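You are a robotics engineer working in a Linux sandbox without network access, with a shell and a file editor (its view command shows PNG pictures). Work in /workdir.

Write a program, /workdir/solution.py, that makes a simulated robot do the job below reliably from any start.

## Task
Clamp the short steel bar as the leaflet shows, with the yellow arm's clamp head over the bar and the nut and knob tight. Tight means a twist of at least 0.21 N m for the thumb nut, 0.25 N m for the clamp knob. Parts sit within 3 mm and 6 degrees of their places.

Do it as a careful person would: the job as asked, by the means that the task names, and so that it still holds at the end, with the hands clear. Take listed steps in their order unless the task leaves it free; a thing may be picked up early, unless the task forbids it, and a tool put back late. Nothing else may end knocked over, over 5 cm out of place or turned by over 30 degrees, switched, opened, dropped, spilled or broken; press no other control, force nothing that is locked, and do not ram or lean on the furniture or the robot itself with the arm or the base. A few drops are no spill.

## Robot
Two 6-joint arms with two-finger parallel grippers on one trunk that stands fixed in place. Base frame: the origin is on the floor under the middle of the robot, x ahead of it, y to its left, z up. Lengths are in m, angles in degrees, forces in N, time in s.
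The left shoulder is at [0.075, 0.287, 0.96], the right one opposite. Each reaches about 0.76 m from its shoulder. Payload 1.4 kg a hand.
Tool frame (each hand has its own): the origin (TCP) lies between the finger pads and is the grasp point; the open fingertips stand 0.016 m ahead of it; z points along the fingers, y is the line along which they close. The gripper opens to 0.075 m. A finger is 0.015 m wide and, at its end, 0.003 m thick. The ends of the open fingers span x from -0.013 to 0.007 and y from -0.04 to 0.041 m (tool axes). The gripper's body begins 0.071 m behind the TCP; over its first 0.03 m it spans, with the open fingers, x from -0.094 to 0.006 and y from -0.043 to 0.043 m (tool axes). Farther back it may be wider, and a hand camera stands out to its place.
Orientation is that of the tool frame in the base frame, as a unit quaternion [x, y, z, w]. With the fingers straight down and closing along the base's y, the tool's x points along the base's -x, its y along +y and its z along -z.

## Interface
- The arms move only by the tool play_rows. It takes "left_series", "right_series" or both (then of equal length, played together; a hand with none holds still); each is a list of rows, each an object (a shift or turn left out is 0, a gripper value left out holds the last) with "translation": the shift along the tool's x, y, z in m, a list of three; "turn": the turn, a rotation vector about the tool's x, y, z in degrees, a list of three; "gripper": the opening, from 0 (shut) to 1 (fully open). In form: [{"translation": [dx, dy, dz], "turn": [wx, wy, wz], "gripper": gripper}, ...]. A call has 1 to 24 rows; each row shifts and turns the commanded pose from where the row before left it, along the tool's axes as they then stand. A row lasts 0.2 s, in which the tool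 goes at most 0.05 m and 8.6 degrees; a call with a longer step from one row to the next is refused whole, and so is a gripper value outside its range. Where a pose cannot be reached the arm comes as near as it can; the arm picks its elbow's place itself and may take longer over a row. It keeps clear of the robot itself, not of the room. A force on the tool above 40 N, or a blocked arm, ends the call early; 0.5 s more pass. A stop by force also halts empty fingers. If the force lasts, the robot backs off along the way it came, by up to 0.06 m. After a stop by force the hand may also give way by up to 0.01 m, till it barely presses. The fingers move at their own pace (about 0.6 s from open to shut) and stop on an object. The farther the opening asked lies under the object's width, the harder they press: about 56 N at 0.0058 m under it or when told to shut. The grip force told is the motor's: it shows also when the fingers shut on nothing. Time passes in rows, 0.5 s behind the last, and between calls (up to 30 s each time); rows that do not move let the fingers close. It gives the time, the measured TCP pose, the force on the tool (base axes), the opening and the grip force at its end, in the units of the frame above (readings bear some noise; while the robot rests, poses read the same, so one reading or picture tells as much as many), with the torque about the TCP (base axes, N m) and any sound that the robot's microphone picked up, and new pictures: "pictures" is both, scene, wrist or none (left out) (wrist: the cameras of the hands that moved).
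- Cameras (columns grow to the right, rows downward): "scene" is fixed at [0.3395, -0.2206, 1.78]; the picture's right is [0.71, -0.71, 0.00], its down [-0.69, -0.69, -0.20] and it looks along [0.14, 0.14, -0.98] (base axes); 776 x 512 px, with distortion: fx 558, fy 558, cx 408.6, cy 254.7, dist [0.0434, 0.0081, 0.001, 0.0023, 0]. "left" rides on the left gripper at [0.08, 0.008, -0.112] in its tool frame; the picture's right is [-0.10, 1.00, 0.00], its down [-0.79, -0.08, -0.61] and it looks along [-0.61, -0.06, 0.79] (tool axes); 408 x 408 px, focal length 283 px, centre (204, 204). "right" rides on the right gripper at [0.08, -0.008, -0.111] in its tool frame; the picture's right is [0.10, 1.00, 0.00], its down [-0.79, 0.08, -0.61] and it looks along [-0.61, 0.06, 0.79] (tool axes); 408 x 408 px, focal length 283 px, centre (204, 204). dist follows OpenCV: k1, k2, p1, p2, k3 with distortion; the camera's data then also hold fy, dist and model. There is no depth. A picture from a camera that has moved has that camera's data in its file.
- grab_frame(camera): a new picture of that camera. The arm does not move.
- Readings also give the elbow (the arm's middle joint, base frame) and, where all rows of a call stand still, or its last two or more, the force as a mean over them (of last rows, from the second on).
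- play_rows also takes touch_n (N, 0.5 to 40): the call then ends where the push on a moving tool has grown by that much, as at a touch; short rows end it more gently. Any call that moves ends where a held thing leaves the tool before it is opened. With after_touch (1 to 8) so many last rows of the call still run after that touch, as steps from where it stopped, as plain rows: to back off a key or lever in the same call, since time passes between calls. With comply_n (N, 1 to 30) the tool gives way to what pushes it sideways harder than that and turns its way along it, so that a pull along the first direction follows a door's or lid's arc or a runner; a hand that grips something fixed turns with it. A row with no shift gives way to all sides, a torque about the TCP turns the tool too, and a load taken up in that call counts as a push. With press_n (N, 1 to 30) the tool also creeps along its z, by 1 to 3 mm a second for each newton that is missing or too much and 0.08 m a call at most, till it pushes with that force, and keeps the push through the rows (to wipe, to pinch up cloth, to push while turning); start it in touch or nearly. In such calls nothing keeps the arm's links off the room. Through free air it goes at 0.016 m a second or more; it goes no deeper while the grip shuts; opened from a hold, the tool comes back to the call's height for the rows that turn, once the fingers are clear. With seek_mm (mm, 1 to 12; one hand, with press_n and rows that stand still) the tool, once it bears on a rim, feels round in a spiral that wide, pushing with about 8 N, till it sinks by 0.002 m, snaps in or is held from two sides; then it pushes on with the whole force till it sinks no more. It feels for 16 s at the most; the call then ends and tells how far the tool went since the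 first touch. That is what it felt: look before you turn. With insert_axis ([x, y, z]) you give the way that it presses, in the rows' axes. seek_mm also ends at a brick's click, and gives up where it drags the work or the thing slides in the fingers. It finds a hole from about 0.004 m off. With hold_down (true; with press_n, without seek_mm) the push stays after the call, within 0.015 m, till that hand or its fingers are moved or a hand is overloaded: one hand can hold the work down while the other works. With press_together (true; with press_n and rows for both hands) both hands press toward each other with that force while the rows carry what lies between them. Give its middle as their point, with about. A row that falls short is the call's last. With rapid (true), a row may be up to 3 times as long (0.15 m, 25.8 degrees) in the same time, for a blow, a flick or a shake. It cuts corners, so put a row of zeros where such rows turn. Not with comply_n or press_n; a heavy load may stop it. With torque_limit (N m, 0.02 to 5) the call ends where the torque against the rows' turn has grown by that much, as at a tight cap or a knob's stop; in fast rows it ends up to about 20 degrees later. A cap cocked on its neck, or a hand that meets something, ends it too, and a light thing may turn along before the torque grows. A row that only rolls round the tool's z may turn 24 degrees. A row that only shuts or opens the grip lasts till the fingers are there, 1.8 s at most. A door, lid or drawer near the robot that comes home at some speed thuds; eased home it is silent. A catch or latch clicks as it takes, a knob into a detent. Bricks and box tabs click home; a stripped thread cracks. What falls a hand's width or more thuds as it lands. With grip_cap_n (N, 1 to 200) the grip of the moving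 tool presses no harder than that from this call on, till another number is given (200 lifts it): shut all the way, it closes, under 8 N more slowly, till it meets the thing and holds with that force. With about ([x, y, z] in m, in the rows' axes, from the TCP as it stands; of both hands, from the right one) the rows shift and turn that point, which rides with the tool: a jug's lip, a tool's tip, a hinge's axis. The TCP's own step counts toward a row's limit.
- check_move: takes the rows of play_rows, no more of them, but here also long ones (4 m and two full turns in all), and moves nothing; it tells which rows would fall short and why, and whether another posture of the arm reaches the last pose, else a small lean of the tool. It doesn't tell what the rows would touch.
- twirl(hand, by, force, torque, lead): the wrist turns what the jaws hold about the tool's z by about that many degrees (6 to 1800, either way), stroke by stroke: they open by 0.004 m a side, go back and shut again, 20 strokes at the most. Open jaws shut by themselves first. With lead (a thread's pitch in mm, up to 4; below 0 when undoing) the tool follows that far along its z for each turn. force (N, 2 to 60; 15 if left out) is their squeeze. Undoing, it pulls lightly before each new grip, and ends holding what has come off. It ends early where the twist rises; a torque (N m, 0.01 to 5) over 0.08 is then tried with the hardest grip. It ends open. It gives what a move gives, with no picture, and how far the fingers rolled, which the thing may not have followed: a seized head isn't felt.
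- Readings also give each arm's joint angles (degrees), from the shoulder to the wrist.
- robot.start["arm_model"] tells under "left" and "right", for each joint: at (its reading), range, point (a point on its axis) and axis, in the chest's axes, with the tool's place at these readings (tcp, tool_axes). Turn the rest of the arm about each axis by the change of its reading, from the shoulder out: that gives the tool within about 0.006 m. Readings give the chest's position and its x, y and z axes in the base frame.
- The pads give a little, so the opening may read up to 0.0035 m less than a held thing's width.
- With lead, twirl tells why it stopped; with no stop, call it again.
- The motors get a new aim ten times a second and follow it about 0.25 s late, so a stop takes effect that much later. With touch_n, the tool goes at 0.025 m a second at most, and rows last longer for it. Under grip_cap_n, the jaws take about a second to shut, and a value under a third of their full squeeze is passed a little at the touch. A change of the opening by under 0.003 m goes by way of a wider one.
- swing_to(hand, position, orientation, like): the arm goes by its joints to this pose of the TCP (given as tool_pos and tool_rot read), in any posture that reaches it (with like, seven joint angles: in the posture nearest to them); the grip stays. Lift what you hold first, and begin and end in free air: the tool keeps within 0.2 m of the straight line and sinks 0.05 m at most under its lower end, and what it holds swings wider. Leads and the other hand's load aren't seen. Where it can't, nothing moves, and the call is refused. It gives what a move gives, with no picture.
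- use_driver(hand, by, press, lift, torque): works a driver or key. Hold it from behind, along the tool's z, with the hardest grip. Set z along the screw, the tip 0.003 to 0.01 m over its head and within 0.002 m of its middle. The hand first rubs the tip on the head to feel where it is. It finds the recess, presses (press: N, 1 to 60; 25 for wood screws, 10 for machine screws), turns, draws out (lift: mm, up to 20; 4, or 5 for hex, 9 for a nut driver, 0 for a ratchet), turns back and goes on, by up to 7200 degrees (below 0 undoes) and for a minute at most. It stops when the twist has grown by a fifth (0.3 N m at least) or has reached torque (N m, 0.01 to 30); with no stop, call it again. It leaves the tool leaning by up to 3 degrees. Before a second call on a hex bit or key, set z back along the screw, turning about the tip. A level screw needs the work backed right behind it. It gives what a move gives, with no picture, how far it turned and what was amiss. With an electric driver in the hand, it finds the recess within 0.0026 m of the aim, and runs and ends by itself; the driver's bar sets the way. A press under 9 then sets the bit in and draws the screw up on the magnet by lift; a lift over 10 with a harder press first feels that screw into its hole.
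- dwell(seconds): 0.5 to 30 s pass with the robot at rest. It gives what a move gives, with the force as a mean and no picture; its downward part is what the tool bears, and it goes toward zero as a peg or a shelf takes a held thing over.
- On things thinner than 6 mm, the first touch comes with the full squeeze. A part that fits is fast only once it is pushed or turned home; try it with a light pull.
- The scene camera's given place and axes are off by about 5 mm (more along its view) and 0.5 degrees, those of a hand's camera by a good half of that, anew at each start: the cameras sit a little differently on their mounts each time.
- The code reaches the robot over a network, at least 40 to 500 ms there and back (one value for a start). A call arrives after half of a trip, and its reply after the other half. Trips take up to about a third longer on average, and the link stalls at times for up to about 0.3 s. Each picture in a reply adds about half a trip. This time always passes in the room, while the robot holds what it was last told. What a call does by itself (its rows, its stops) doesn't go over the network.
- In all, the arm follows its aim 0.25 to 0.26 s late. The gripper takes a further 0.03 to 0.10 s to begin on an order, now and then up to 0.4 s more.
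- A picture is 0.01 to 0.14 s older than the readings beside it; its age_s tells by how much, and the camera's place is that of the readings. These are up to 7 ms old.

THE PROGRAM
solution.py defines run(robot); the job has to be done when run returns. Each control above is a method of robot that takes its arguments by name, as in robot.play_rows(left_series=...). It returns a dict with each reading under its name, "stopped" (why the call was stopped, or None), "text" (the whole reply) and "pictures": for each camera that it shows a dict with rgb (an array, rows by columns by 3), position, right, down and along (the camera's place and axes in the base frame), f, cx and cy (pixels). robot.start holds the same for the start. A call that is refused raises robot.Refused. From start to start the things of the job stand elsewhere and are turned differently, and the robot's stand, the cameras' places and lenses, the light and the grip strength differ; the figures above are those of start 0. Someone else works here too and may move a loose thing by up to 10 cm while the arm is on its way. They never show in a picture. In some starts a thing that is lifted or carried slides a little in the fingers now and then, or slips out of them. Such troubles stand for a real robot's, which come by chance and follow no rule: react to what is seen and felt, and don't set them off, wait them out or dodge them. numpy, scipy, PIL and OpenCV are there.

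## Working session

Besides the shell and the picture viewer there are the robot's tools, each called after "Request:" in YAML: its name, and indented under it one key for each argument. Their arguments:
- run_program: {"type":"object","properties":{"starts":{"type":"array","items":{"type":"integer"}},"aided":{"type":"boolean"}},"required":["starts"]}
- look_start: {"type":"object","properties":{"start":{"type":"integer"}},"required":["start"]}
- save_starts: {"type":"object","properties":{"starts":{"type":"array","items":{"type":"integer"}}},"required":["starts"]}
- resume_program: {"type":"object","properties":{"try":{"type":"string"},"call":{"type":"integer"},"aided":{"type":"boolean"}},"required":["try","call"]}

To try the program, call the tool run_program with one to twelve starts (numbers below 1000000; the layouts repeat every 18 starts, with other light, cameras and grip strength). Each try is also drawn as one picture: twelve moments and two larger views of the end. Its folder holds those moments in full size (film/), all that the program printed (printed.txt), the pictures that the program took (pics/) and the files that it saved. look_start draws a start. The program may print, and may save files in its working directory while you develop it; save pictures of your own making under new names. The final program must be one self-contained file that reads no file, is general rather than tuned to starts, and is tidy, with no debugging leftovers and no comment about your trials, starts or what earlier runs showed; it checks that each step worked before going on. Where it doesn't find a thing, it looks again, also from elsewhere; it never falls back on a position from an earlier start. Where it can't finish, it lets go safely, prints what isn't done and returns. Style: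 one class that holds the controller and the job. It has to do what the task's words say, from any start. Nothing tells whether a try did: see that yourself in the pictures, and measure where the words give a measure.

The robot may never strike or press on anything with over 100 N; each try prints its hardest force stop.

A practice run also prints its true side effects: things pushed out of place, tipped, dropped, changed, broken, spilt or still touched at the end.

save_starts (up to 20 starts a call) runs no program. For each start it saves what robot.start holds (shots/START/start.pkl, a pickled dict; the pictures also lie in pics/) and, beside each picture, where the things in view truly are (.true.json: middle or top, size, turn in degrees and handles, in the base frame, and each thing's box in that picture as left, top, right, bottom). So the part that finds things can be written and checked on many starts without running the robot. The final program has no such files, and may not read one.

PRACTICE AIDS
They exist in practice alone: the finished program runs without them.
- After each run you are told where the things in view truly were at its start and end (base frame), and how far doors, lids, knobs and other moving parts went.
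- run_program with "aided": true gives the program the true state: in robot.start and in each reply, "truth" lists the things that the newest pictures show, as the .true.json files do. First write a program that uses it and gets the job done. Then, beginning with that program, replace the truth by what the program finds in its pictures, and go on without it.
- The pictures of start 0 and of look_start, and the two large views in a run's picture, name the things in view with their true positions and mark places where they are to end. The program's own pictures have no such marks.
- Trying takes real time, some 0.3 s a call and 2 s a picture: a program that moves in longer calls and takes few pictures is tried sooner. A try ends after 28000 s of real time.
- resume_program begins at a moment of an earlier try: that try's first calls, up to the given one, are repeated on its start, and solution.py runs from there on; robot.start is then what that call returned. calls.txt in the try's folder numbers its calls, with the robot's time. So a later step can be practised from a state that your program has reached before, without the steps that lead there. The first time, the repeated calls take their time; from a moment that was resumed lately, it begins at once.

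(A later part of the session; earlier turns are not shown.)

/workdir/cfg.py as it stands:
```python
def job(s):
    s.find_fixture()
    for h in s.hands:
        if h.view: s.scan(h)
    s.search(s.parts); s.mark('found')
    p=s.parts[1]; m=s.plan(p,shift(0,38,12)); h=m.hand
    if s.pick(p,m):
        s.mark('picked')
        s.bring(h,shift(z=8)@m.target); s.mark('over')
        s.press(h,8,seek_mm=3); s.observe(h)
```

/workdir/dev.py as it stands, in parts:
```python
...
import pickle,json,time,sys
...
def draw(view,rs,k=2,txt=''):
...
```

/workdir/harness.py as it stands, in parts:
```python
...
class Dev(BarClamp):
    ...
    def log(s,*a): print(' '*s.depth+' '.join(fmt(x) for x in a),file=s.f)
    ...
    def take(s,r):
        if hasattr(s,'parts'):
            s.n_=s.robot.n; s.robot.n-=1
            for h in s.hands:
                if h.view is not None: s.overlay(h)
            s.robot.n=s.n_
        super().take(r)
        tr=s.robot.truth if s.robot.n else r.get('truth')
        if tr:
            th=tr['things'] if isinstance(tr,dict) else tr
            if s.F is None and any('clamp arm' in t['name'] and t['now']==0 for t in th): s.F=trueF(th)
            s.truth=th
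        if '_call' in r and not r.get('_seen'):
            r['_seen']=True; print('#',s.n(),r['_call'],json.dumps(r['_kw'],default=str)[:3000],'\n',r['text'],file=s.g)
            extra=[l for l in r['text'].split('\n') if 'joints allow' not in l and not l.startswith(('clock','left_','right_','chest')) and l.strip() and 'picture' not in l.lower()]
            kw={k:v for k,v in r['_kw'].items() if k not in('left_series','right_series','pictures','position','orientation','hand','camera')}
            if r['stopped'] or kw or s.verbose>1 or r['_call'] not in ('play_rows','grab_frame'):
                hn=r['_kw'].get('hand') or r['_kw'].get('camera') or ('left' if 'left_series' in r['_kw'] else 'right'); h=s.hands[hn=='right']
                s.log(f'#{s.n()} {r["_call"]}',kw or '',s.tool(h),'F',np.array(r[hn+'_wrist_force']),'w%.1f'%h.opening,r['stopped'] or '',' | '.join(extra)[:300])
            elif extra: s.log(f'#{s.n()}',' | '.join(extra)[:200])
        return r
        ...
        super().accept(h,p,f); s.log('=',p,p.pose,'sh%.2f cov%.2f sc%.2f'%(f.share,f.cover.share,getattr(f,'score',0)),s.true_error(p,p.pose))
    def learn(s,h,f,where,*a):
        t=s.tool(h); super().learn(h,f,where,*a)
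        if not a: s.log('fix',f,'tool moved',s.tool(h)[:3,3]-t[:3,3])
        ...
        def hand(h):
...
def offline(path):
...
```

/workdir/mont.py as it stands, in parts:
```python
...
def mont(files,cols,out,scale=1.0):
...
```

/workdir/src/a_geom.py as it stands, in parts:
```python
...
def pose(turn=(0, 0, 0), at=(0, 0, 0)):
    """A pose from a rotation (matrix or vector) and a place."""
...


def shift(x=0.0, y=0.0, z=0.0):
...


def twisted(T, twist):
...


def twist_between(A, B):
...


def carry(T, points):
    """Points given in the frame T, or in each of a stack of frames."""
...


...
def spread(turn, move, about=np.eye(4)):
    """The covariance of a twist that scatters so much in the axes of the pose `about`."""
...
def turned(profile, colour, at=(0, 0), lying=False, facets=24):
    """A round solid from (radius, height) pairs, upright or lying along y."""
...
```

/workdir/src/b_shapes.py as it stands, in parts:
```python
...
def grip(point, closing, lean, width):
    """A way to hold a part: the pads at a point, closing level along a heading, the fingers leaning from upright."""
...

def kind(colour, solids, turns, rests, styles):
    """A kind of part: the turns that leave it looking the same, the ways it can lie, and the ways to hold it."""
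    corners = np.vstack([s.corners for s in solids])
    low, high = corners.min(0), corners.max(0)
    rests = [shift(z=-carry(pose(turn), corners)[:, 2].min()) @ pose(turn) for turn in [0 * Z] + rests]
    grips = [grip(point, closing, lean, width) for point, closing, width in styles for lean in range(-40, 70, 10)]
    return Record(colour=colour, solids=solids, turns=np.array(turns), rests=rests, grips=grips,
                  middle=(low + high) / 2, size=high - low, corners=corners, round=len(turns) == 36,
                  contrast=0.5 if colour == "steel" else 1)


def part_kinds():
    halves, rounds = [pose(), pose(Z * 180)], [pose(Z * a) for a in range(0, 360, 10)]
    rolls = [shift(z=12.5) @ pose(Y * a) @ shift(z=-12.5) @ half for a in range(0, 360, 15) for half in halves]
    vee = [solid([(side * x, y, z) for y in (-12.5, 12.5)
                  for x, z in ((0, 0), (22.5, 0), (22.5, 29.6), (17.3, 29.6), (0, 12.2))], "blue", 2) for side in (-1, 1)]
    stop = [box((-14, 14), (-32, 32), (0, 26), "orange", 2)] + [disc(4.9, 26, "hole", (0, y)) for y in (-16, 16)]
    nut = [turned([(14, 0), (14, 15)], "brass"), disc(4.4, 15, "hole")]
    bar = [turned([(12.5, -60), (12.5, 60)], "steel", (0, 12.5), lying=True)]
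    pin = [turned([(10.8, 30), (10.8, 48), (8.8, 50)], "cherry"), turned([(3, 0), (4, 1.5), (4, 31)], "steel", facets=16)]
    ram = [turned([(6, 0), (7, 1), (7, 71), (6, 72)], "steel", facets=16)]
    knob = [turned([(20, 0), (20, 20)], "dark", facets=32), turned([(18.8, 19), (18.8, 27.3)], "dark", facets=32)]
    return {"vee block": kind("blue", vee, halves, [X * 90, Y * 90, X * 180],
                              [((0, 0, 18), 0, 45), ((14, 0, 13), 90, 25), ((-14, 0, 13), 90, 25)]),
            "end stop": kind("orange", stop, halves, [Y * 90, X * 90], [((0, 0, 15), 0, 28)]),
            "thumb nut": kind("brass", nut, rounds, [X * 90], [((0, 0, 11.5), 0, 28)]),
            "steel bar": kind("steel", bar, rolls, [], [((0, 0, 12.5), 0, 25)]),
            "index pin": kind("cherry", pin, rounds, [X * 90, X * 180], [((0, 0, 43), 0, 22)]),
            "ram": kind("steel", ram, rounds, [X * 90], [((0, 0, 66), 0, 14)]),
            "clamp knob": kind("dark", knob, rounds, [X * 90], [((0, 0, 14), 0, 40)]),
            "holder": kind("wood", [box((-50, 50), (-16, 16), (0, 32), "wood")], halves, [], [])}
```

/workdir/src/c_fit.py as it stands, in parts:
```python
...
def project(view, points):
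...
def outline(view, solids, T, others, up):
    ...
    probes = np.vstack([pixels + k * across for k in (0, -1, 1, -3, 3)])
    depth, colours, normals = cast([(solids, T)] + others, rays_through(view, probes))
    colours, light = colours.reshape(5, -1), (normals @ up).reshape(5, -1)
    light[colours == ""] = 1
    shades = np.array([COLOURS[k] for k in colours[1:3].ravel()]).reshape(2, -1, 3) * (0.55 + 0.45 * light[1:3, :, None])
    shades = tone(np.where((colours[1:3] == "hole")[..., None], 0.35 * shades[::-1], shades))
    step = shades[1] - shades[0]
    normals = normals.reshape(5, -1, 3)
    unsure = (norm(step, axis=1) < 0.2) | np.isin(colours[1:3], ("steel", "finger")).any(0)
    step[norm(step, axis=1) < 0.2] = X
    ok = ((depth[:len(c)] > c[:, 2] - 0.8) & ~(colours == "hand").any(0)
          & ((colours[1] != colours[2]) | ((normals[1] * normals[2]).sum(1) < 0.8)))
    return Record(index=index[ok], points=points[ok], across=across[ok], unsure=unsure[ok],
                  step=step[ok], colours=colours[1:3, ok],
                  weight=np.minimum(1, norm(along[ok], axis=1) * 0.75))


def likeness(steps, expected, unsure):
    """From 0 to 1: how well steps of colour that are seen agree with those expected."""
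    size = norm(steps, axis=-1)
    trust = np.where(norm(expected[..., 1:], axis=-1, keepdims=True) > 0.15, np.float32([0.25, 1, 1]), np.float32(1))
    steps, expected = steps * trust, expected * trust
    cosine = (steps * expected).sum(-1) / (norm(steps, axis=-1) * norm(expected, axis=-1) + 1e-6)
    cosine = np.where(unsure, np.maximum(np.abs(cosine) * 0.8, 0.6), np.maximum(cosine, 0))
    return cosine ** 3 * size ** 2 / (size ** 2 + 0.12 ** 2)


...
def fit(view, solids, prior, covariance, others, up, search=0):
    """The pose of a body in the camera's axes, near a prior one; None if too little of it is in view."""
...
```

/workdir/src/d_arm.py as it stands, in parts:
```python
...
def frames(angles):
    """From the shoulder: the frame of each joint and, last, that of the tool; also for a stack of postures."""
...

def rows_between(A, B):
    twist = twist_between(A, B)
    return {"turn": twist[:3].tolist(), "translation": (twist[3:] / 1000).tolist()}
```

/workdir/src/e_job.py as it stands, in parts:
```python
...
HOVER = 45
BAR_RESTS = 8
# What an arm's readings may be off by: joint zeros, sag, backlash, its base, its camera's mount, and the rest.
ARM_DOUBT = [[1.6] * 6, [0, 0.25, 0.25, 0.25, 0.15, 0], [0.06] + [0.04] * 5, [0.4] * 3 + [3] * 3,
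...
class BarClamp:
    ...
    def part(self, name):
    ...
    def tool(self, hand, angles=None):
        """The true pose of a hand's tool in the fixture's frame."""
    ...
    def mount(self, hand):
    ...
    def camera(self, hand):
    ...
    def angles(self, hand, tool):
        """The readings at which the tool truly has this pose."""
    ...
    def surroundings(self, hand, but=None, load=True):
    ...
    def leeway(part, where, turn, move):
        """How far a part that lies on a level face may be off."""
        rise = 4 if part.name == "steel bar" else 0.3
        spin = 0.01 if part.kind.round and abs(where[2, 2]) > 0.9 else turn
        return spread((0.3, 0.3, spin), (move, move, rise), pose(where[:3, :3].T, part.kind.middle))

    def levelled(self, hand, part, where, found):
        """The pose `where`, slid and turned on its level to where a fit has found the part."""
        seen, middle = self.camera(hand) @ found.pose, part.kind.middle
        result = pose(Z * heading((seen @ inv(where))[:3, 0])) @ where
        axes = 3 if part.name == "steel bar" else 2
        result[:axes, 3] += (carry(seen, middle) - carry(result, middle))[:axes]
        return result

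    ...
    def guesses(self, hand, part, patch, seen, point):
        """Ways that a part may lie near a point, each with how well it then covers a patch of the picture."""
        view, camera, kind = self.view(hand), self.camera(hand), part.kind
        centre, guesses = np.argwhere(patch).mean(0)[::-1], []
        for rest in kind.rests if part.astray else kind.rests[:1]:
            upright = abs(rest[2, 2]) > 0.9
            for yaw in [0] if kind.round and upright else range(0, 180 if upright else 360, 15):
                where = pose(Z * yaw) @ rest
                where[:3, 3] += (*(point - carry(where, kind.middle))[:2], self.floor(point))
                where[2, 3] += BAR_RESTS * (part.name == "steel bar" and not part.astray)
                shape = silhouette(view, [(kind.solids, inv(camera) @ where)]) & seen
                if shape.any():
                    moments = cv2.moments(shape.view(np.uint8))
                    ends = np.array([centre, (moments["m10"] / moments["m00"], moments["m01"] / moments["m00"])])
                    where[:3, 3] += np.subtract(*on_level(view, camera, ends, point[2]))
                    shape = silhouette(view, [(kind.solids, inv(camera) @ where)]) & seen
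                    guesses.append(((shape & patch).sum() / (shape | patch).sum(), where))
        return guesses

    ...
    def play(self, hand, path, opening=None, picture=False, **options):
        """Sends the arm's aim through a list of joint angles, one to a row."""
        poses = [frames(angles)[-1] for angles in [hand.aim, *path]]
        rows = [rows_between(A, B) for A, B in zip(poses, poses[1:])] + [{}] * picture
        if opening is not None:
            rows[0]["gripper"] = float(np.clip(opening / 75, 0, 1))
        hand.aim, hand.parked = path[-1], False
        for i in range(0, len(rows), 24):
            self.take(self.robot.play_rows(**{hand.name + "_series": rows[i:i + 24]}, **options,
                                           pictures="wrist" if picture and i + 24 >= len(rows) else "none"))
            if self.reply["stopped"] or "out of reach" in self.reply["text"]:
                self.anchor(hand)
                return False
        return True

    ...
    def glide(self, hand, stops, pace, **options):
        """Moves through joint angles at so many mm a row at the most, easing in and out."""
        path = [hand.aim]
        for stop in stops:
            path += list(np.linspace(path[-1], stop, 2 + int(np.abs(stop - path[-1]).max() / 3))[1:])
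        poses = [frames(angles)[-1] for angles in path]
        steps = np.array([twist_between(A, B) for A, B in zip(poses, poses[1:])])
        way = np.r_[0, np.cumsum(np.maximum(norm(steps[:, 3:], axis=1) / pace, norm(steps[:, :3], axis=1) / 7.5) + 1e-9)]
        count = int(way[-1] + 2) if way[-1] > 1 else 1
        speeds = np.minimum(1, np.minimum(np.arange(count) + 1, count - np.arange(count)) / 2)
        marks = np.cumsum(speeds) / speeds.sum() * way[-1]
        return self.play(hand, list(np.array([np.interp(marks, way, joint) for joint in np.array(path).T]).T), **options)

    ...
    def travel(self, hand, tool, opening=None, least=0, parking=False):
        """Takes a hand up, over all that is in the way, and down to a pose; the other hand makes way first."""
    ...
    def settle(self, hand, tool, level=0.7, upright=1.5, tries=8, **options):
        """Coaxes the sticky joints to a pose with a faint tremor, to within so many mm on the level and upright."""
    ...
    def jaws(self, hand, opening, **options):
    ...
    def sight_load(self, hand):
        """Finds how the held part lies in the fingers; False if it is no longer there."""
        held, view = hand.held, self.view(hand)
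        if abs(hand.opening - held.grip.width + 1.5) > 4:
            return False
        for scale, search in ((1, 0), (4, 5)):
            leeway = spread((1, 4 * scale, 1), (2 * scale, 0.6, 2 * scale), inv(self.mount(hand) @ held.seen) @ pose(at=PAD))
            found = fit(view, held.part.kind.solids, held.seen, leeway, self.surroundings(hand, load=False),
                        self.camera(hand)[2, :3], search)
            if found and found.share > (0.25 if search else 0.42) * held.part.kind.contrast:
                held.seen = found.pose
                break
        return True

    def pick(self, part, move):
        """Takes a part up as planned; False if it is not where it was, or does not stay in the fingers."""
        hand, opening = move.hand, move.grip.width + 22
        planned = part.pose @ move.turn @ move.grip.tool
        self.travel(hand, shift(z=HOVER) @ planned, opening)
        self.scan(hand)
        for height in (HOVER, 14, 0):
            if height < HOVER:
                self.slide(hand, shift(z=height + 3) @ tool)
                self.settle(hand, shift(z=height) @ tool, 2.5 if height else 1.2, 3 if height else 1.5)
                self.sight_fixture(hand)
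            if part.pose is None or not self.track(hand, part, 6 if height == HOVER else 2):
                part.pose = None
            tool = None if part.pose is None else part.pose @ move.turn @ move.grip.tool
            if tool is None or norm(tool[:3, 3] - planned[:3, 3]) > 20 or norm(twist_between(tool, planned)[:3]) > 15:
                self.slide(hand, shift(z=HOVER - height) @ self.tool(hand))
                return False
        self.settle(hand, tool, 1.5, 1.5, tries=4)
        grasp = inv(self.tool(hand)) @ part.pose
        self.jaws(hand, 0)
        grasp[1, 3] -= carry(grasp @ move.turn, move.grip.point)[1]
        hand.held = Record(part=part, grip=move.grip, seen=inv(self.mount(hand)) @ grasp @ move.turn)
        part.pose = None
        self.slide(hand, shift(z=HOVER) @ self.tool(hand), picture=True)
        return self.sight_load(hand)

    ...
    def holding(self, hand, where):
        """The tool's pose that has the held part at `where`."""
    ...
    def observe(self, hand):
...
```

```bash
cd /workdir; cat > o <<'E'
#!/bin/bash
# o [pattern] : latest run's log from the first line that matches
d=${D:-$(ls -d /workdir/runs/* | tail -1)}; echo $d
awk -v p="${1:-.}" 'f||$0~p{f=1;print}' $d/out.txt | cut -c1-${W:-220} | head -${2:-80}
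E
chmod +x o; ./o 'CHECKPOINT found'
```

```text
/workdir/runs/016_start0
=== CHECKPOINT found call 4 clock 16.6 cpu 8
>plan vee block <0.0 38.0 12.0 y0 t0> @4
<plan move(right lean30 w45 cost3.1 to<0.0 38.0 12.0 y180 t0> direct) 0.1s
>pick vee block move(right lean30 w45 cost3.1 to<0.0 38.0 12.0 y180 t0> direct) @4
 travel @5 right <-228.6 -114.9 69.2 y3 t30> True
   fix fit(0.68 43) tool moved [ 3.4  1.2 -0.1]
   = vee block <-235.0 -115.2 0.0 y94 t0> sh0.67 cov0.99 sc0.00 true [-233.2 -114.4   15. ] y93 t0 err [-1.8 -0.8 -0.2]
 settle True @7 [ 1.5  0.8 -0.3]
  fix fit(0.62 43) tool moved [ 1.2  0.8 -0.5]
   = vee block <-235.2 -115.4 0.0 y93 t0> sh0.62 cov0.94 sc0.00 true [-233.2 -114.4   15. ] y93 t0 err [-2.  -1.  -0.2]
 settle True @13 [0.5 0.6 0.8]
  fix fit(0.59 41) tool moved [ 0.3  0.1 -0.2]
   = vee block <-235.3 -115.4 0.0 y93 t0> sh0.57 cov0.93 sc0.00 true [-233.2 -114.4   15. ] y93 t0 err [-2.  -1.  -0.2]
 settle True @15 [ 1.3 -0.7  0.4]
  load <-232.7 -124.7 32.6 y-87 t2> inhand [ 0.2 -0.3 -0.1  0.4 -1.   0.2] w44.5 true [-231.8 -122.9   46. ] y93 t2 err [-1.1 -1.3  1.4]
<pick True 2.2s
=== CHECKPOINT picked call 17 clock 38.0 cpu 10
>bring right <0.0 38.0 20.0 y180 t0> @17
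 travel @18 right <0.3 31.7 68.9 y-90 t30> True
  fix fit(0.65 191) tool moved [-0.9  0.6 -0.7]
  load <-4.9 34.7 43.2 y-179 t9> inhand [ 8.4 -0.5 -0.   0.4 -0.5 -1.4] w44.5 true [-4.8 34.8 60. ] y0 t1 err [ 0.   2.4 -2.2]
 settle True @26 [-0.6 -1.6 -2.2]
  fix fit(0.64 164) tool moved [-0.5 -0.1 -1. ]
  load <-0.9 32.2 20.0 y-180 t26> inhand [33.4  0.1 -0.   0.2  3.2 -5.2] w44.5 true [-0.6 31.9 41. ] y0 t7 err [-0.3  6.7 -7.7]
 settle False @27 [-1.   6.1  5.5]
  REFUSED play_rows row 1 steps farther than a row can; nothing moved
Traceback (most recent call last):
  File "/workdir/harness.py", line 135, in run
    try: g['job'](s)
         ~~~~~~~~^^^
  File "<string>", line 9, in job
  File "/workdir/harness.py", line 108, in g
    try: r=f(s,*a,**k)
           ~^^^^^^^^^^
  File "<string>", line 583, in bring
  File "/workdir/harness.py", line 108, in g
    try: r=f(s,*a,**k)
           ~^^^^^^^^^^
  File "<string>", line 509, in settle
  File "<string>", line 436, in play
  File "/workdir/harness.py", line 9, in g
    try: r=f(**kw)
           ~^^^^^^
Refused: row 1 steps farther than a row can; nothing moved

=== CHECKPOINT end call 27 clock 54.6 cpu 12
```

```bash
cd /workdir; cat > m <<'E'
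#!/bin/bash
# m cols scale names... : montage of the latest run's overlays
d=${D:-$(ls -d /workdir/runs/* | tail -1)}; c=$1; s=$2; shift; shift; f=""
for n in "$@"; do f="$f $(ls $d/dbg/$(printf %04d $n)*.jpg)"; done
python3 /workdir/mont.py /workdir/v/a.png $c $s $f
E
chmod +x m; ls runs/016_start0/dbg | tr '\n' ' '; ./m 2 1 17 18 27 14
```

```text
0000l.jpg 0000r.jpg 0002l.jpg 0004r.jpg 0005r.jpg 0008r.jpg 0014r.jpg 0017r.jpg 0018r.jpg 0027r.jpg 
```

View /workdir/v/a.png

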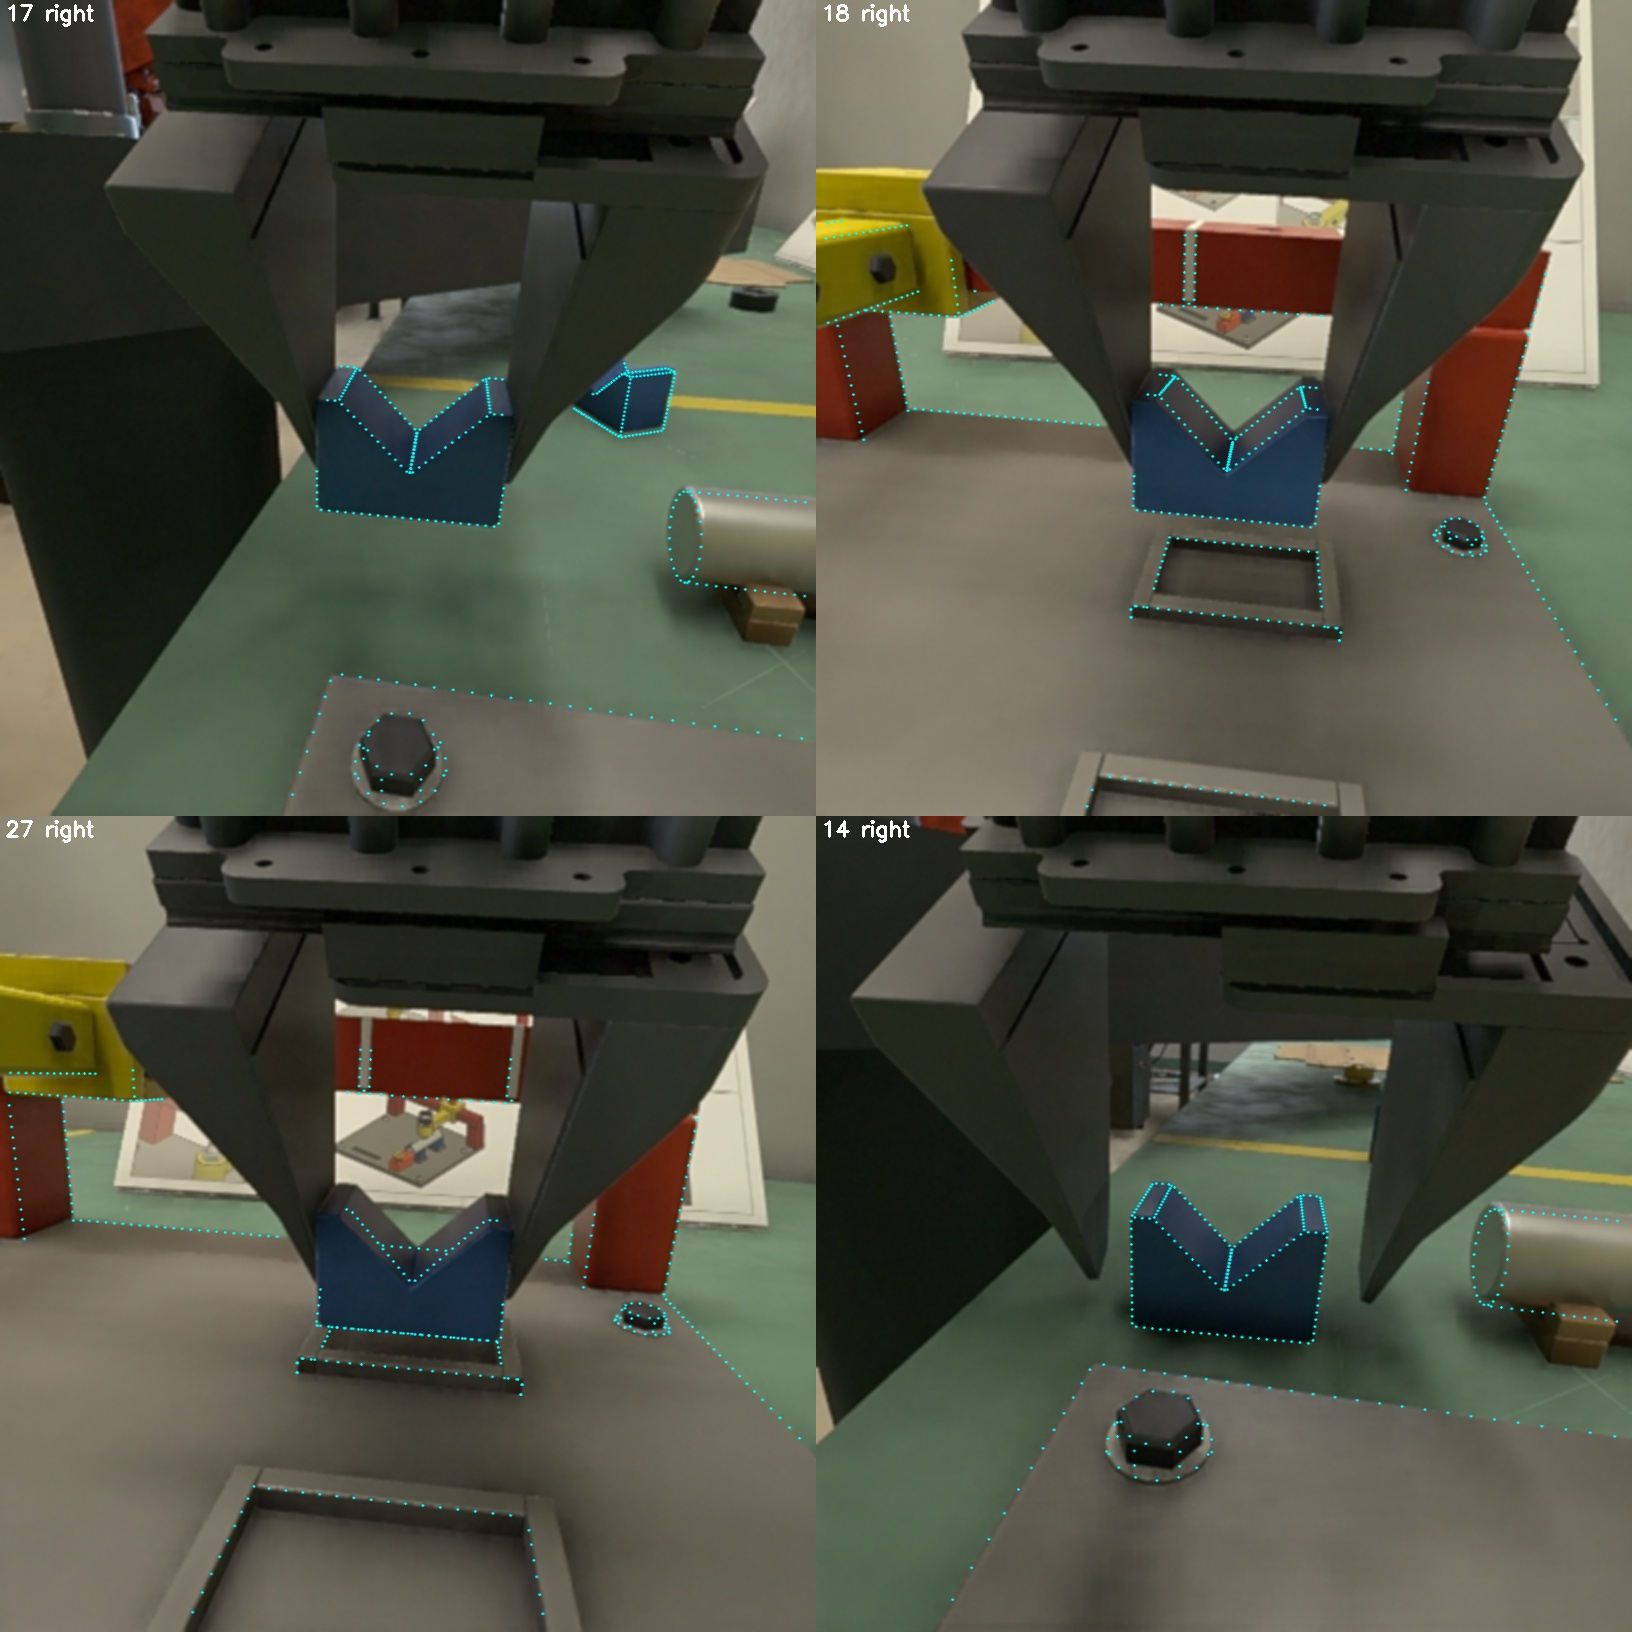

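```bash
cd /workdir; cat > t2.py <<'E'
from harness import *
ims=[]
s0=offline('runs/016_start0/ck/v0017r.pkl'); seen=s0.hands[1].held.seen
for ck in('v0017r','v0018r','v0027r'):
    s=offline(f'runs/016_start0/ck/{ck}.pkl'); h=s.hands[1]; p=h.held.part
    for sc,search in((.1,0),(1,0),(4,5)):
        lee=spread((1,4*sc,1),(2*sc,.6,2*sc),inv(s.mount(h)@seen)@pose(at=PAD))
        f=fit(h.view,p.kind.solids,seen,lee,s.surroundings(h,load=False),s.camera(h)[2,:3],search)
        print(ck,sc,'%.2f %.1f %.1f'%(f.share,f.matched,f.merit),twist_between(seen,f.pose),np.sqrt(np.diag(inv(f.info+1e-6*np.eye(6)))))
        im=draw(h.view,[f],4); x,y=(407-project(h.view,carry(f.pose,p.kind.middle)))*4; x=int(x); y=int(y); ims.append(im[y-200:y+200,x-260:x+260])
mont(ims,3,'v/a.png')
E
python3 t2.py
```

```text
v0017r 0.1 0.53 64.3 64.3 [ 0.   -0.05  0.02  0.03  0.    0.  ] [0.5  0.38 0.53 0.16 0.54 0.28]
v0017r 1 0.53 64.3 64.3 [-0.   -0.04  0.01  0.03  0.03  0.02] [0.5  0.38 0.53 0.16 0.54 0.28]
v0017r 4 0.53 64.4 64.4 [-0.   -0.05  0.01  0.03  0.03  0.01] [0.5  0.38 0.53 0.16 0.54 0.28]
v0018r 0.1 0.35 42.8 42.2 [-0.14  0.09 -0.14 -0.21 -0.07 -0.11] [1.26 0.55 0.82 0.21 0.64 0.37]
v0018r 1 0.37 46.3 45.4 [-3.16  0.2  -0.13 -0.16 -1.55 -0.48] [1.08 0.58 0.82 0.21 0.57 0.38]
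v0018r 4 0.34 36.5 35.9 [10.   -0.12  0.07 -0.05  0.71 -1.88] [1.11 0.56 0.99 0.21 0.87 0.31]
v0027r 0.1 0.34 40.6 40.0 [-0.11  0.26  0.11 -0.27 -0.14  0.02] [1.17 0.51 0.83 0.21 0.62 0.43]
v0027r 1 0.34 38.4 38.0 [-0.34  0.24  0.22 -0.24 -0.96 -0.37] [1.2  0.5  0.88 0.21 0.67 0.41]
v0027r 4 0.33 32.9 31.4 [11.93 -0.31  0.64 -0.13  0.52 -2.29] [0.95 0.51 0.97 0.21 0.97 0.32]
```

View /workdir/v/a.png

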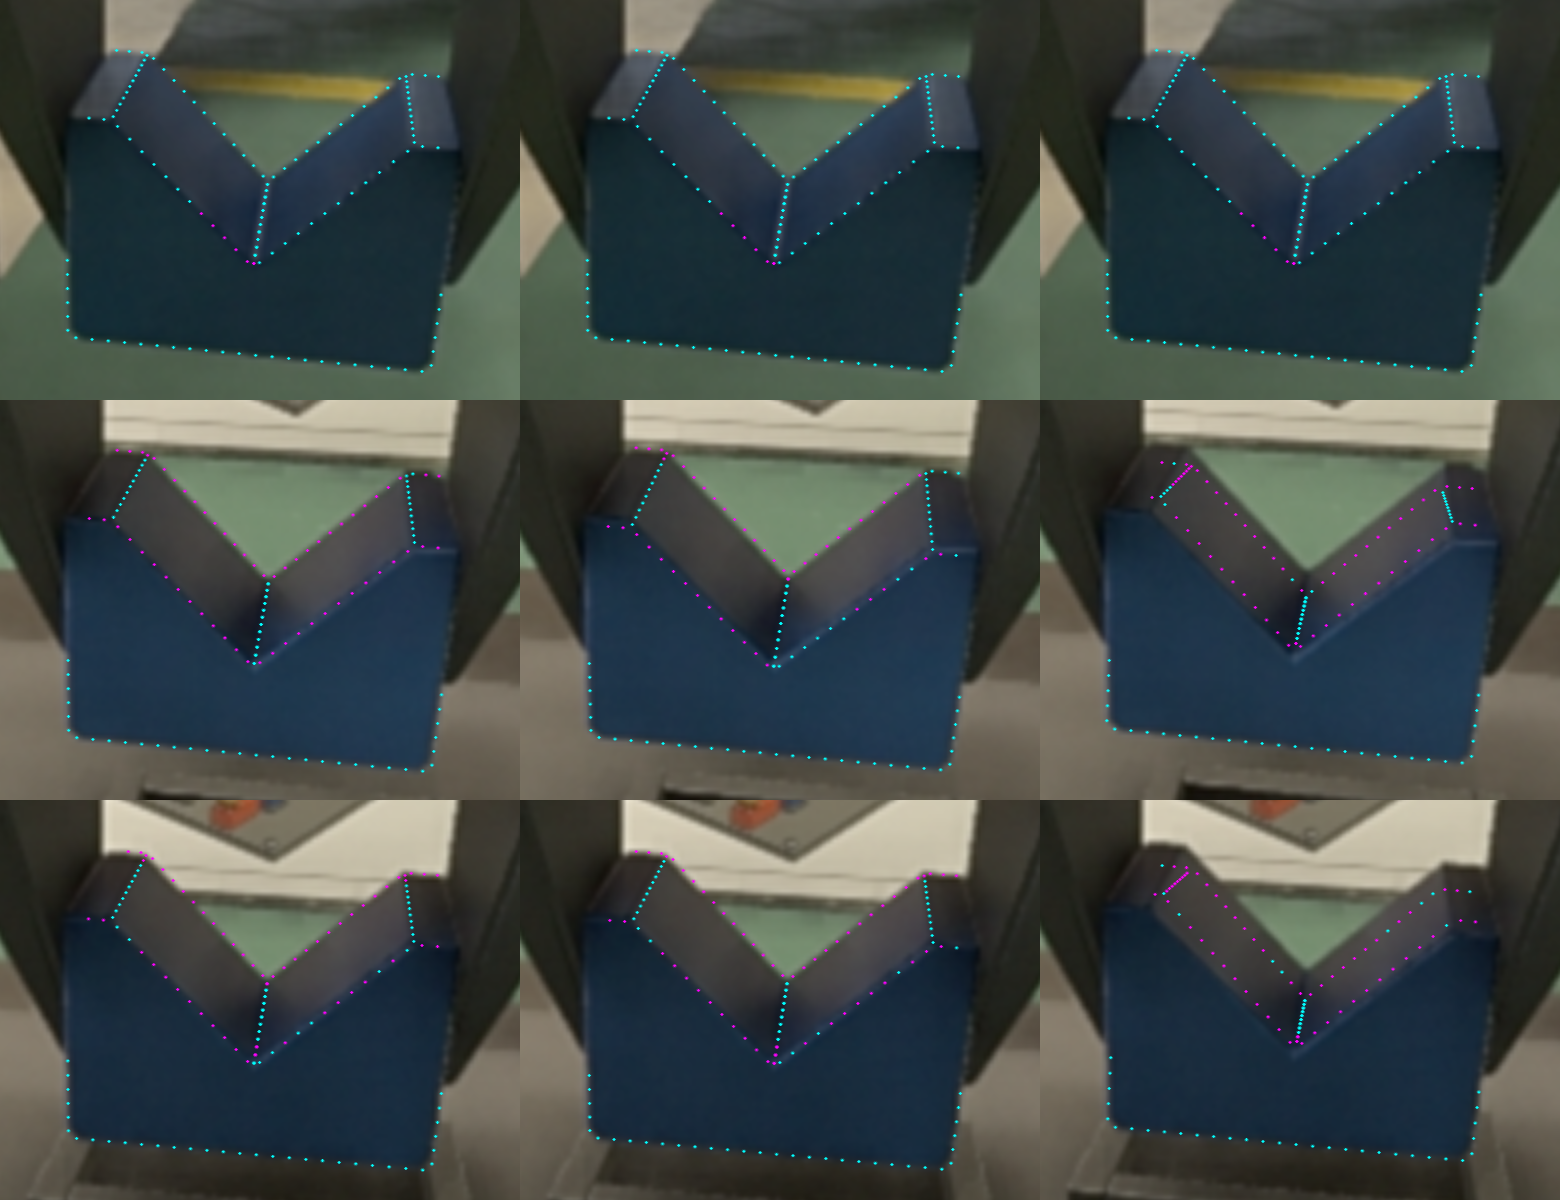

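```bash
cd /workdir; python3 - <<'E'
s=open('/workdir/src/c_fit.py').read()
s=s.replace('''    unsure = (norm(step, axis=1) < 0.2) | np.isin(colours[1:3], ("steel", "finger")).any(0)
''','''    grazing = ((normals[1:3] * c).sum(2) > -0.4 * norm(c, axis=1)) & (colours[1:3] != "")
    unsure = (norm(step, axis=1) < 0.2) | (grazing | np.isin(colours[1:3], ("steel", "finger"))).any(0)
''')
s=s.replace("np.maximum(np.abs(cosine) * 0.8, 0.6), np.maximum(cosine, 0))","np.maximum(np.maximum(cosine, -0.85 * cosine), 0.7), np.maximum(cosine, 0.3))")
open('/workdir/src/c_fit.py','w').write(s)
s=open('/workdir/src/e_job.py').read()
a=s.index("        for scale, search in ((1, 0), (4, 5)):"); b=s.index("    def pick(self")
s=s[:a]+'''        pads, others = inv(self.mount(hand) @ held.seen) @ pose(at=PAD), self.surroundings(hand, load=False)
        same, slid = (fit(view, held.part.kind.solids, held.seen, spread(turn, move, pads), others,
                          self.camera(hand)[2, :3], search)
                      for turn, move, search in (((0.5, 0.7, 0.5), 0.5, 0), ((1, 7, 1), (4, 0.5, 4), 5)))
        if same and slid:
            held.seen = slid.pose if slid.merit > 1.15 * same.merit + 2 and slid.share > same.share else same.pose
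        return True

'''+s[b:]
s=s.replace('''        grasp = inv(self.tool(hand)) @ part.pose
        self.jaws(hand, 0)
        grasp[1, 3] -= carry(grasp @ move.turn, move.grip.point)[1]
        hand.held = Record(part=part, grip=move.grip, seen=inv(self.mount(hand)) @ grasp @ move.turn)
''','''        self.jaws(hand, 0)
        pads = pose(at=PAD)
        miss = twist_between(self.tool(hand) @ pads, tool @ pads) * (0, 1, 0, 1, 0, 1)
        grasp = twisted(pads, miss) @ inv(move.grip.tool @ pads)
        hand.held = Record(part=part, grip=move.grip, seen=inv(self.mount(hand)) @ grasp)
''')
s=s.replace('''        poses = [frames(angles)[-1] for angles in [hand.aim, *path]]
        rows = [rows_between(A, B) for A, B in zip(poses, poses[1:])] + [{}] * picture
''','''        poses = frames([hand.aim, *path])[-1]
        rows = [row for A, B in zip(poses, poses[1:]) for row in rows_between(A, B)] + [{}] * picture
''')
s=s.replace("poses = [frames(angles)[-1] for angles in path]","poses = frames(path)[-1]")
open('/workdir/src/e_job.py','w').write(s)
s=open('/workdir/src/d_arm.py').read()
a=s.index("def rows_between")
s=s[:a]+'''def rows_between(A, B):
    """As few rows as will take the tool from one pose to another."""
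    whole = twist_between(A, B)
    count = 1 + int(max(norm(whole[:3]) / 8.4, norm(whole[3:]) / 49))
    poses = [twisted(A, whole * i / count) for i in range(count + 1)]
    twists = [twist_between(*pair) for pair in zip(poses, poses[1:])]
    return [{"turn": twist[:3].tolist(), "translation": (twist[3:] / 1000).tolist()} for twist in twists]
'''
open('/workdir/src/d_arm.py','w').write(s)
E
python3 t2.py; python3 t.py 0 2 4 6 2>&1 | cut -c1-150 | head -42
```

```text
v0017r 0.1 0.58 70.4 70.4 [-0.01  0.09 -0.16 -0.04  0.01  0.  ] [0.49 0.36 0.5  0.15 0.52 0.27]
v0017r 1 0.58 70.5 70.4 [-0.04  0.1  -0.18 -0.04  0.09  0.05] [0.49 0.36 0.5  0.15 0.52 0.27]
v0017r 4 0.58 70.5 70.5 [-0.04  0.1  -0.19 -0.04  0.1   0.05] [0.49 0.36 0.5  0.15 0.52 0.27]
v0018r 0.1 0.50 60.4 60.0 [ 0.11  0.38 -0.25 -0.21 -0.03 -0.05] [0.54 0.39 0.54 0.16 0.54 0.29]
v0018r 1 0.51 61.4 61.1 [ 0.33  0.37 -0.25 -0.18 -0.46 -0.33] [0.54 0.39 0.54 0.16 0.54 0.29]
v0018r 4 0.51 61.5 61.3 [ 0.35  0.35 -0.24 -0.17 -0.47 -0.34] [0.54 0.39 0.54 0.16 0.54 0.29]
v0027r 0.1 0.45 54.4 53.1 [ 0.2   0.42  0.3  -0.22 -0.08  0.09] [0.56 0.4  0.57 0.16 0.54 0.29]
v0027r 1 0.47 56.6 55.8 [ 1.23  0.76 -0.04 -0.28 -0.27 -0.12] [0.54 0.38 0.55 0.16 0.55 0.28]
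v0027r 4 0.47 56.2 55.6 [ 1.24  0.74 -0.   -0.27 -0.33 -0.15] [0.55 0.39 0.56 0.16 0.55 0.28]
start 0
>find_fixture @0
 fix fit(0.61 238) tool moved [9.2 5.1 2.6]
  fix fit(0.61 238) tool moved [-0. -0. -0.]
  = steel bar <-248.9 9.7 6.7 y5 t0> sh0.20 cov0.83 sc2.23 true [-244.6   10.    20. ] y0 t4 err [-4.4 -0.3 -0.8]
  = vee block <-233.9 -115.2 0.0 y93 t0> sh0.68 cov0.93 sc2.55 true [-233.2 -114.4   15. ] y93 t0 err [-0.7 -0.8 -0.2]
  = vee block <-377.8 -42.8 0.0 y28 t0> sh0.69 cov0.81 sc2.34 true [-376.1  -42.3   15. ] y28 t0 err [-1.7 -0.5 -0.2]
  fix fit(0.66 280) tool moved [-11.4 -24.6  -3.9]
  = holder <185.4 -0.5 0.0 y-0 t0> sh0.78 cov0.82 sc2.38 
  = index pin <155.9 -0.4 2.0 y-0 t0> sh0.61 cov0.89 sc0.00 true [155.   -0.6  27. ] y0 t0 err [0.9 0.2 0. ]
  = thumb nut <191.5 -103.8 0.0 y0 t0> sh0.39 cov0.68 sc1.78 true [ 189.6 -103.1    8. ] y35 t0 err [ 1.8 -0.7 -0.5]
start 2
>find_fixture @0
 fix fit(0.66 330) tool moved [-3.5 -0.6  1.3]
  fix fit(0.66 332) tool moved [-0.  0. -0.]
  = clamp knob <145.6 -89.2 0.0 y0 t0> sh0.60 cov0.94 sc2.50 true [144.4 -87.6  14. ] y-158 t0 err [ 1.2 -1.6 -0.3]
  = steel bar <-243.4 10.4 4.3 y-0 t0> sh0.52 cov0.98 sc3.03 true [-243.8   10.7   20. ] y0 t4 err [ 0.5 -0.3 -3.2]
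  = end stop <-265.6 138.3 0.0 y115 t0> sh0.65 cov0.85 sc2.41 true [-264.4  138.7   13. ] y115 t0 err [-1.2 -0.4  0. ]
  = vee block <-362.0 53.6 0.0 y20 t0> sh0.66 cov0.94 sc2.56 true [-360.5   53.9   15. ] y20 t0 err [-1.5 -0.2 -0.2]
  fix fit(0.61 40) tool moved [11.1 12.7  3.3]
start 4
>find_fixture @0
 fix fit(0.65 334) tool moved [-8.7 -6.   2.3]
  fix fit(0.65 334) tool moved [-0. -0. -0.]
  = steel bar <-244.1 10.5 5.1 y-0 t0> sh0.46 cov0.97 sc2.89 true [-243.8   10.7   20. ] y0 t4 err [-0.2 -0.3 -2.4]
  = end stop <-396.6 87.6 0.0 y33 t0> sh0.48 cov0.84 sc2.13 true [-395.2   88.5   13. ] y-147 t0 err [-1.4 -0.9  0. ]
  = vee block <-319.5 -4.4 0.0 y43 t0> sh0.66 cov0.90 sc2.49 true [-318.8   -3.4   15. ] y-137 t0 err [-0.7 -1.  -0.2]
  = vee block <-251.8 -133.5 0.0 y47 t0> sh0.40 cov0.96 sc2.34 true [-250.9 -132.1   15. ] y48 t0 err [-0.9 -1.4 -0.2]
 sight_fixture False @0 0.1s
start 6
>find_fixture @0
 fix fit(0.64 336) tool moved [10.5  4.8  1.4]
  fix fit(0.64 335) tool moved [0. 0. 0.]
  = steel bar <-243.9 10.4 4.7 y-0 t0> sh0.54 cov0.98 sc3.07 true [-243.8   10.7   20. ] y0 t4 err [-0.1 -0.3 -2.8]
  = end stop <-365.1 122.4 0.0 y-4 t0> sh0.47 cov0.81 sc2.15 true [-364.1  122.4   13. ] y-5 t0 err [-1. -0.  0.]
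  = vee block <-281.9 124.8 0.0 y1 t0> sh0.75 cov0.95 sc2.66 true [-280.6  125.3   15. ] y1 t0 err [-1.3 -0.4 -0.2]
  = vee block <-304.1 -67.8 0.0 y68 t0> sh0.61 cov1.00 sc2.49 true [-303.2  -67.1   15. ] y67 t0 err [-0.8 -0.7 -0.2]
  fix fit(0.64 41) tool moved [ -9.7 -15.6   0.7]
Mon Dec 21 17:22:33 2026    /tmp/prof

         1837907 function calls (1788914 primitive calls) in 19.976 seconds
```

```bash
cd /workdir; python3 - <<'E'
s=open('/workdir/src/e_job.py').read()
s=s.replace("BAR_RESTS = 8\n","")
s=s.replace("""                where[2, 3] += BAR_RESTS * (part.name == "steel bar" and not part.astray)
""","")
s=s.replace("""        rise = 4 if part.name == "steel bar" else 0.3
""","").replace("(move, move, rise)","(move, move, 0.3)")
s=s.replace("""        axes = 3 if part.name == "steel bar" else 2
        result[:axes, 3] += (carry(seen, middle) - carry(result, middle))[:axes]
""","""        result[:2, 3] += (carry(seen, middle) - carry(result, middle))[:2]
""")
open('/workdir/src/e_job.py','w').write(s)
s=open('/workdir/src/b_shapes.py').read()
s=s.replace("""    rests = [shift(z=-carry(pose(turn), corners)[:, 2].min()) @ pose(turn) for turn in [0 * Z] + rests]
""","""    rests = [shift(z=raised)] + [shift(z=-carry(pose(turn), corners)[:, 2].min()) @ pose(turn) for turn in rests]
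""").replace("def kind(colour, solids, turns, rests, styles):","def kind(colour, solids, turns, rests, styles, raised=0):")
s=s.replace("""kind("steel", bar, rolls, [], [((0, 0, 12.5), 0, 25)]),""","""kind("steel", bar, rolls, [0 * Z], [((0, 0, 12.5), 0, 25)], raised=7.7),""")
s=s.replace("turned([(12.5, -60), (12.5, 60)]","turned([(12.45, -59.7), (12.45, 59.7)]")
open('/workdir/src/b_shapes.py','w').write(s)
E
sed -i '1i RESUME="/workdir/runs/016_start0/ck/found.pkl"' cfg.py; sed -i '3,6d' cfg.py; cat cfg.py
```

```text
RESUME="/workdir/runs/016_start0/ck/found.pkl"
def job(s):
    p=s.parts[1]; m=s.plan(p,shift(0,38,12)); h=m.hand
    if s.pick(p,m):
        s.mark('picked')
        s.bring(h,shift(z=8)@m.target); s.mark('over')
        s.press(h,8,seek_mm=3); s.observe(h)
```

Request:
resume_program:
  try: "016_start0"
  call: 4
  aided: true

```text
start 0: the program ran to its end; ended at 104 s after 48 calls; force stops 0; side effects: cl vee0 is still touched; picture: runs/017_start0/film.png
truly, at the start (base frame, m): vee block middle [0.281, 0.017, 0.755], turned 48.0 degrees; vee block middle [0.231, 0.169, 0.755], turned -17.0 degrees; end stop middle [0.43, 0.236, 0.753], turned -115.0 degrees; short steel bar middle [0.361, 0.113, 0.76], turned -45.0 degrees; index pin middle [0.636, -0.177, 0.767], turned -45.0 degrees; small ram middle [0.679, -0.219, 0.776], turned -45.0 degrees; thumb nut middle [0.588, -0.274, 0.748], turned -10.0 degrees; clamp knob middle [0.67, -0.344, 0.754], turned -77.0 degrees; small clamp arm middle [0.483, 0.073, 0.832], slid to 0.0 (shut 0.0, open 0.164)
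truly, at the end (base frame, m): vee block middle [0.554, -0.04, 0.767], turned -45.0 degrees; vee block middle [0.231, 0.169, 0.755], turned -17.0 degrees; end stop middle [0.43, 0.236, 0.753], turned -115.0 degrees; short steel bar middle [0.361, 0.113, 0.76], turned -45.0 degrees; index pin middle [0.636, -0.177, 0.767], turned -45.0 degrees; small ram middle [0.679, -0.219, 0.776], turned -45.0 degrees; thumb nut middle [0.588, -0.274, 0.748], turned -10.0 degrees; clamp knob middle [0.67, -0.344, 0.754], turned -77.0 degrees; small clamp arm middle [0.483, 0.073, 0.832], slid to 0.0 (shut 0.0, open 0.164); leaflet middle [0.77, 0.179, 0.873], turned -41.0 degrees; shaft collar middle [0.155, 0.488, 0.748], turned -45.0 degrees; flat parts box right back ear middle [0.043, 0.549, 0.741], turned to 0.0 degrees (shut 90.0, open 0.0); flat parts box right lid wing middle [0.093, 0.613, 0.741], turned to 0.0 degrees (shut 90.0, open 0.0); flat parts box right side middle [-0.015, 0.492, 0.741], turned to 0.0 degrees (shut 90.0, open 0.0); leaflet middle [0.236, 0.78, 0.873], turned -45.0 degrees
truly, parts that move: small clamp arm slides from 0 (shut) to 164 (open) mm: 0 at the start, 0 to 0 on the way, 0 at the end; flat parts box right back ear turns from 90 (shut) to 0 (open) degrees: 0 at the start, 0 to 0 on the way, 0 at the end; flat parts box right lid wing turns from 90 (shut) to 0 (open) degrees: 0 at the start, 0 to 0 on the way, 0 at the end; flat parts box right side turns from 90 (shut) to 0 (open) degrees: 0 at the start, 0 to 0 on the way, 0 at the end; flat parts box right front ear turns from 90 (shut) to 0 (open) degrees: -0 at the start, -0 to -0 on the way, -0 at the end
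```

```bash
cd /workdir; W=400 ./o 'settle.*@15'
```

```text
/workdir/runs/017_start0
```

```bash
cd /workdir; W=400 ./o '<pick'
```

```text
/workdir/runs/017_start0
<pick True 2.4s
=== CHECKPOINT picked call 15 clock 34.9 cpu 3
>bring right <0.0 38.0 20.0 y180 t0> @15
 travel @16 right <0.2 31.5 69.3 y-90 t30> True
  fix fit(0.67 194) tool moved [-1.1  0.9 -1. ]
  load <-5.1 34.7 44.0 y-179 t2> inhand [ 0.4  0.  -0.3  0.3 -1.4 -0.4] w44.6 true [-4.8 33.4 59. ] y1 t1 err [-0.1  1.8 -0.2]
 settle False @24 [-1.  -1.8 -2.1]
  fix fit(0.66 149) tool moved [ 0.2 -0.2 -0.7]
  load <-0.4 35.0 24.9 y180 t1> inhand [ 0.5 -0.  -0.4  0.3 -1.5 -0.5] w44.6 true [-0.6 33.4 40. ] y0 t0 err [ 0.2  1.8 -0.3]
 settle False @25 [-0.4 -2.7  5. ]
 settle False @33 [-0.5 -1.2 -2.6]
  fix fit(0.67 127) tool moved [ 0.4 -0.1  0.1]
  load <0.1 35.9 17.0 y180 t1> inhand [ 0.6  0.2 -0.4  0.2 -1.7 -0.6] w44.6 true [ 0.1 34.1 32. ] y0 t0 err [-0.1  2.  -0.2]
 settle False @34 [-0.  -1.9 -3. ]
 settle False @42 [-0.4 -1.8 -2.6]
  fix fit(0.66 127) tool moved [-0.2  0.4  0.5]
  load <-0.6 35.3 16.8 y-180 t0> inhand [-0.1 -0.1 -0.3  0.3 -1.7 -0.8] w44.6 true [-0.6 33.4 32. ] y0 t0 err [ 0.1  1.9 -0.4]
 settle False @43 [-0.4 -2.8 -3.2]
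 settle False @51 [ 0.1 -1.4 -2. ]
=== CHECKPOINT over call 51 clock 84.6 cpu 5
>press right 8 seek_mm=3 @51
 #52 play_rows {'press_n': 8, 'insert_axis': [0.4919971352719602, 0.0017288332678500082, 0.8705951010772555], 'seek_mm': 3} <-0.3 32.7 35.0 y-90 t31> F [-7.1 -5.8 10.2] w44.6  the right tool went since the first touch: [-0.0003, -0.0002, 0.0001]
 fix fit(0.66 125) tool moved [ 0.8 -0.3  1.4]
 load <0.5 40.3 11.8 y180 t1> inhand [ 0.3  0.1 -0.2  0.2 -2.1 -0.6] w44.6 true [ 0.1 38.3 27. ] y0 t1 err [ 0.3  1.8 -0.4]
=== CHECKPOINT end call 52 clock 103.6 cpu 6
```

```bash
cd /workdir; python3 - <<'E'
s=open('/workdir/harness.py').read()
s=s.replace("    def learn(s,h,f,where,*a):","""    def play(s,h,path,*a,**k):
        q=h.angles; r=super().play(h,path,*a,**k)
        if s.verbose==1.5: s.log(f'#{s.n()}',s.tool(h)[:3,3],'aim-q',str((path[-1]-h.angles).round(2)),'dq',str((h.angles-q).round(2)),'F',np.array(s.reply[h.name+'_wrist_force']))
        return r
    def learn(s,h,f,where,*a):""")
s=s.replace("s.verbose>1 or","s.verbose>=2 or")
open('/workdir/harness.py','w').write(s)
E
cat > cfg.py <<'E'
RESUME="/workdir/runs/017_start0/ck/picked.pkl"; VERBOSE=1.5
def job(s):
    h=s.hands[1]; W=pose(Z*180,(0,38,12))
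    s.travel(h,s.holding(h,shift(z=40)@W)); s.observe(h)
    for z in(25,15):
        T=s.holding(h,shift(z=z)@W); s.log('target',T,str(s.angles(h,T).round(2))); s.settle(h,T,.1,.1,tries=12)
E
```

```text
(no output)
```

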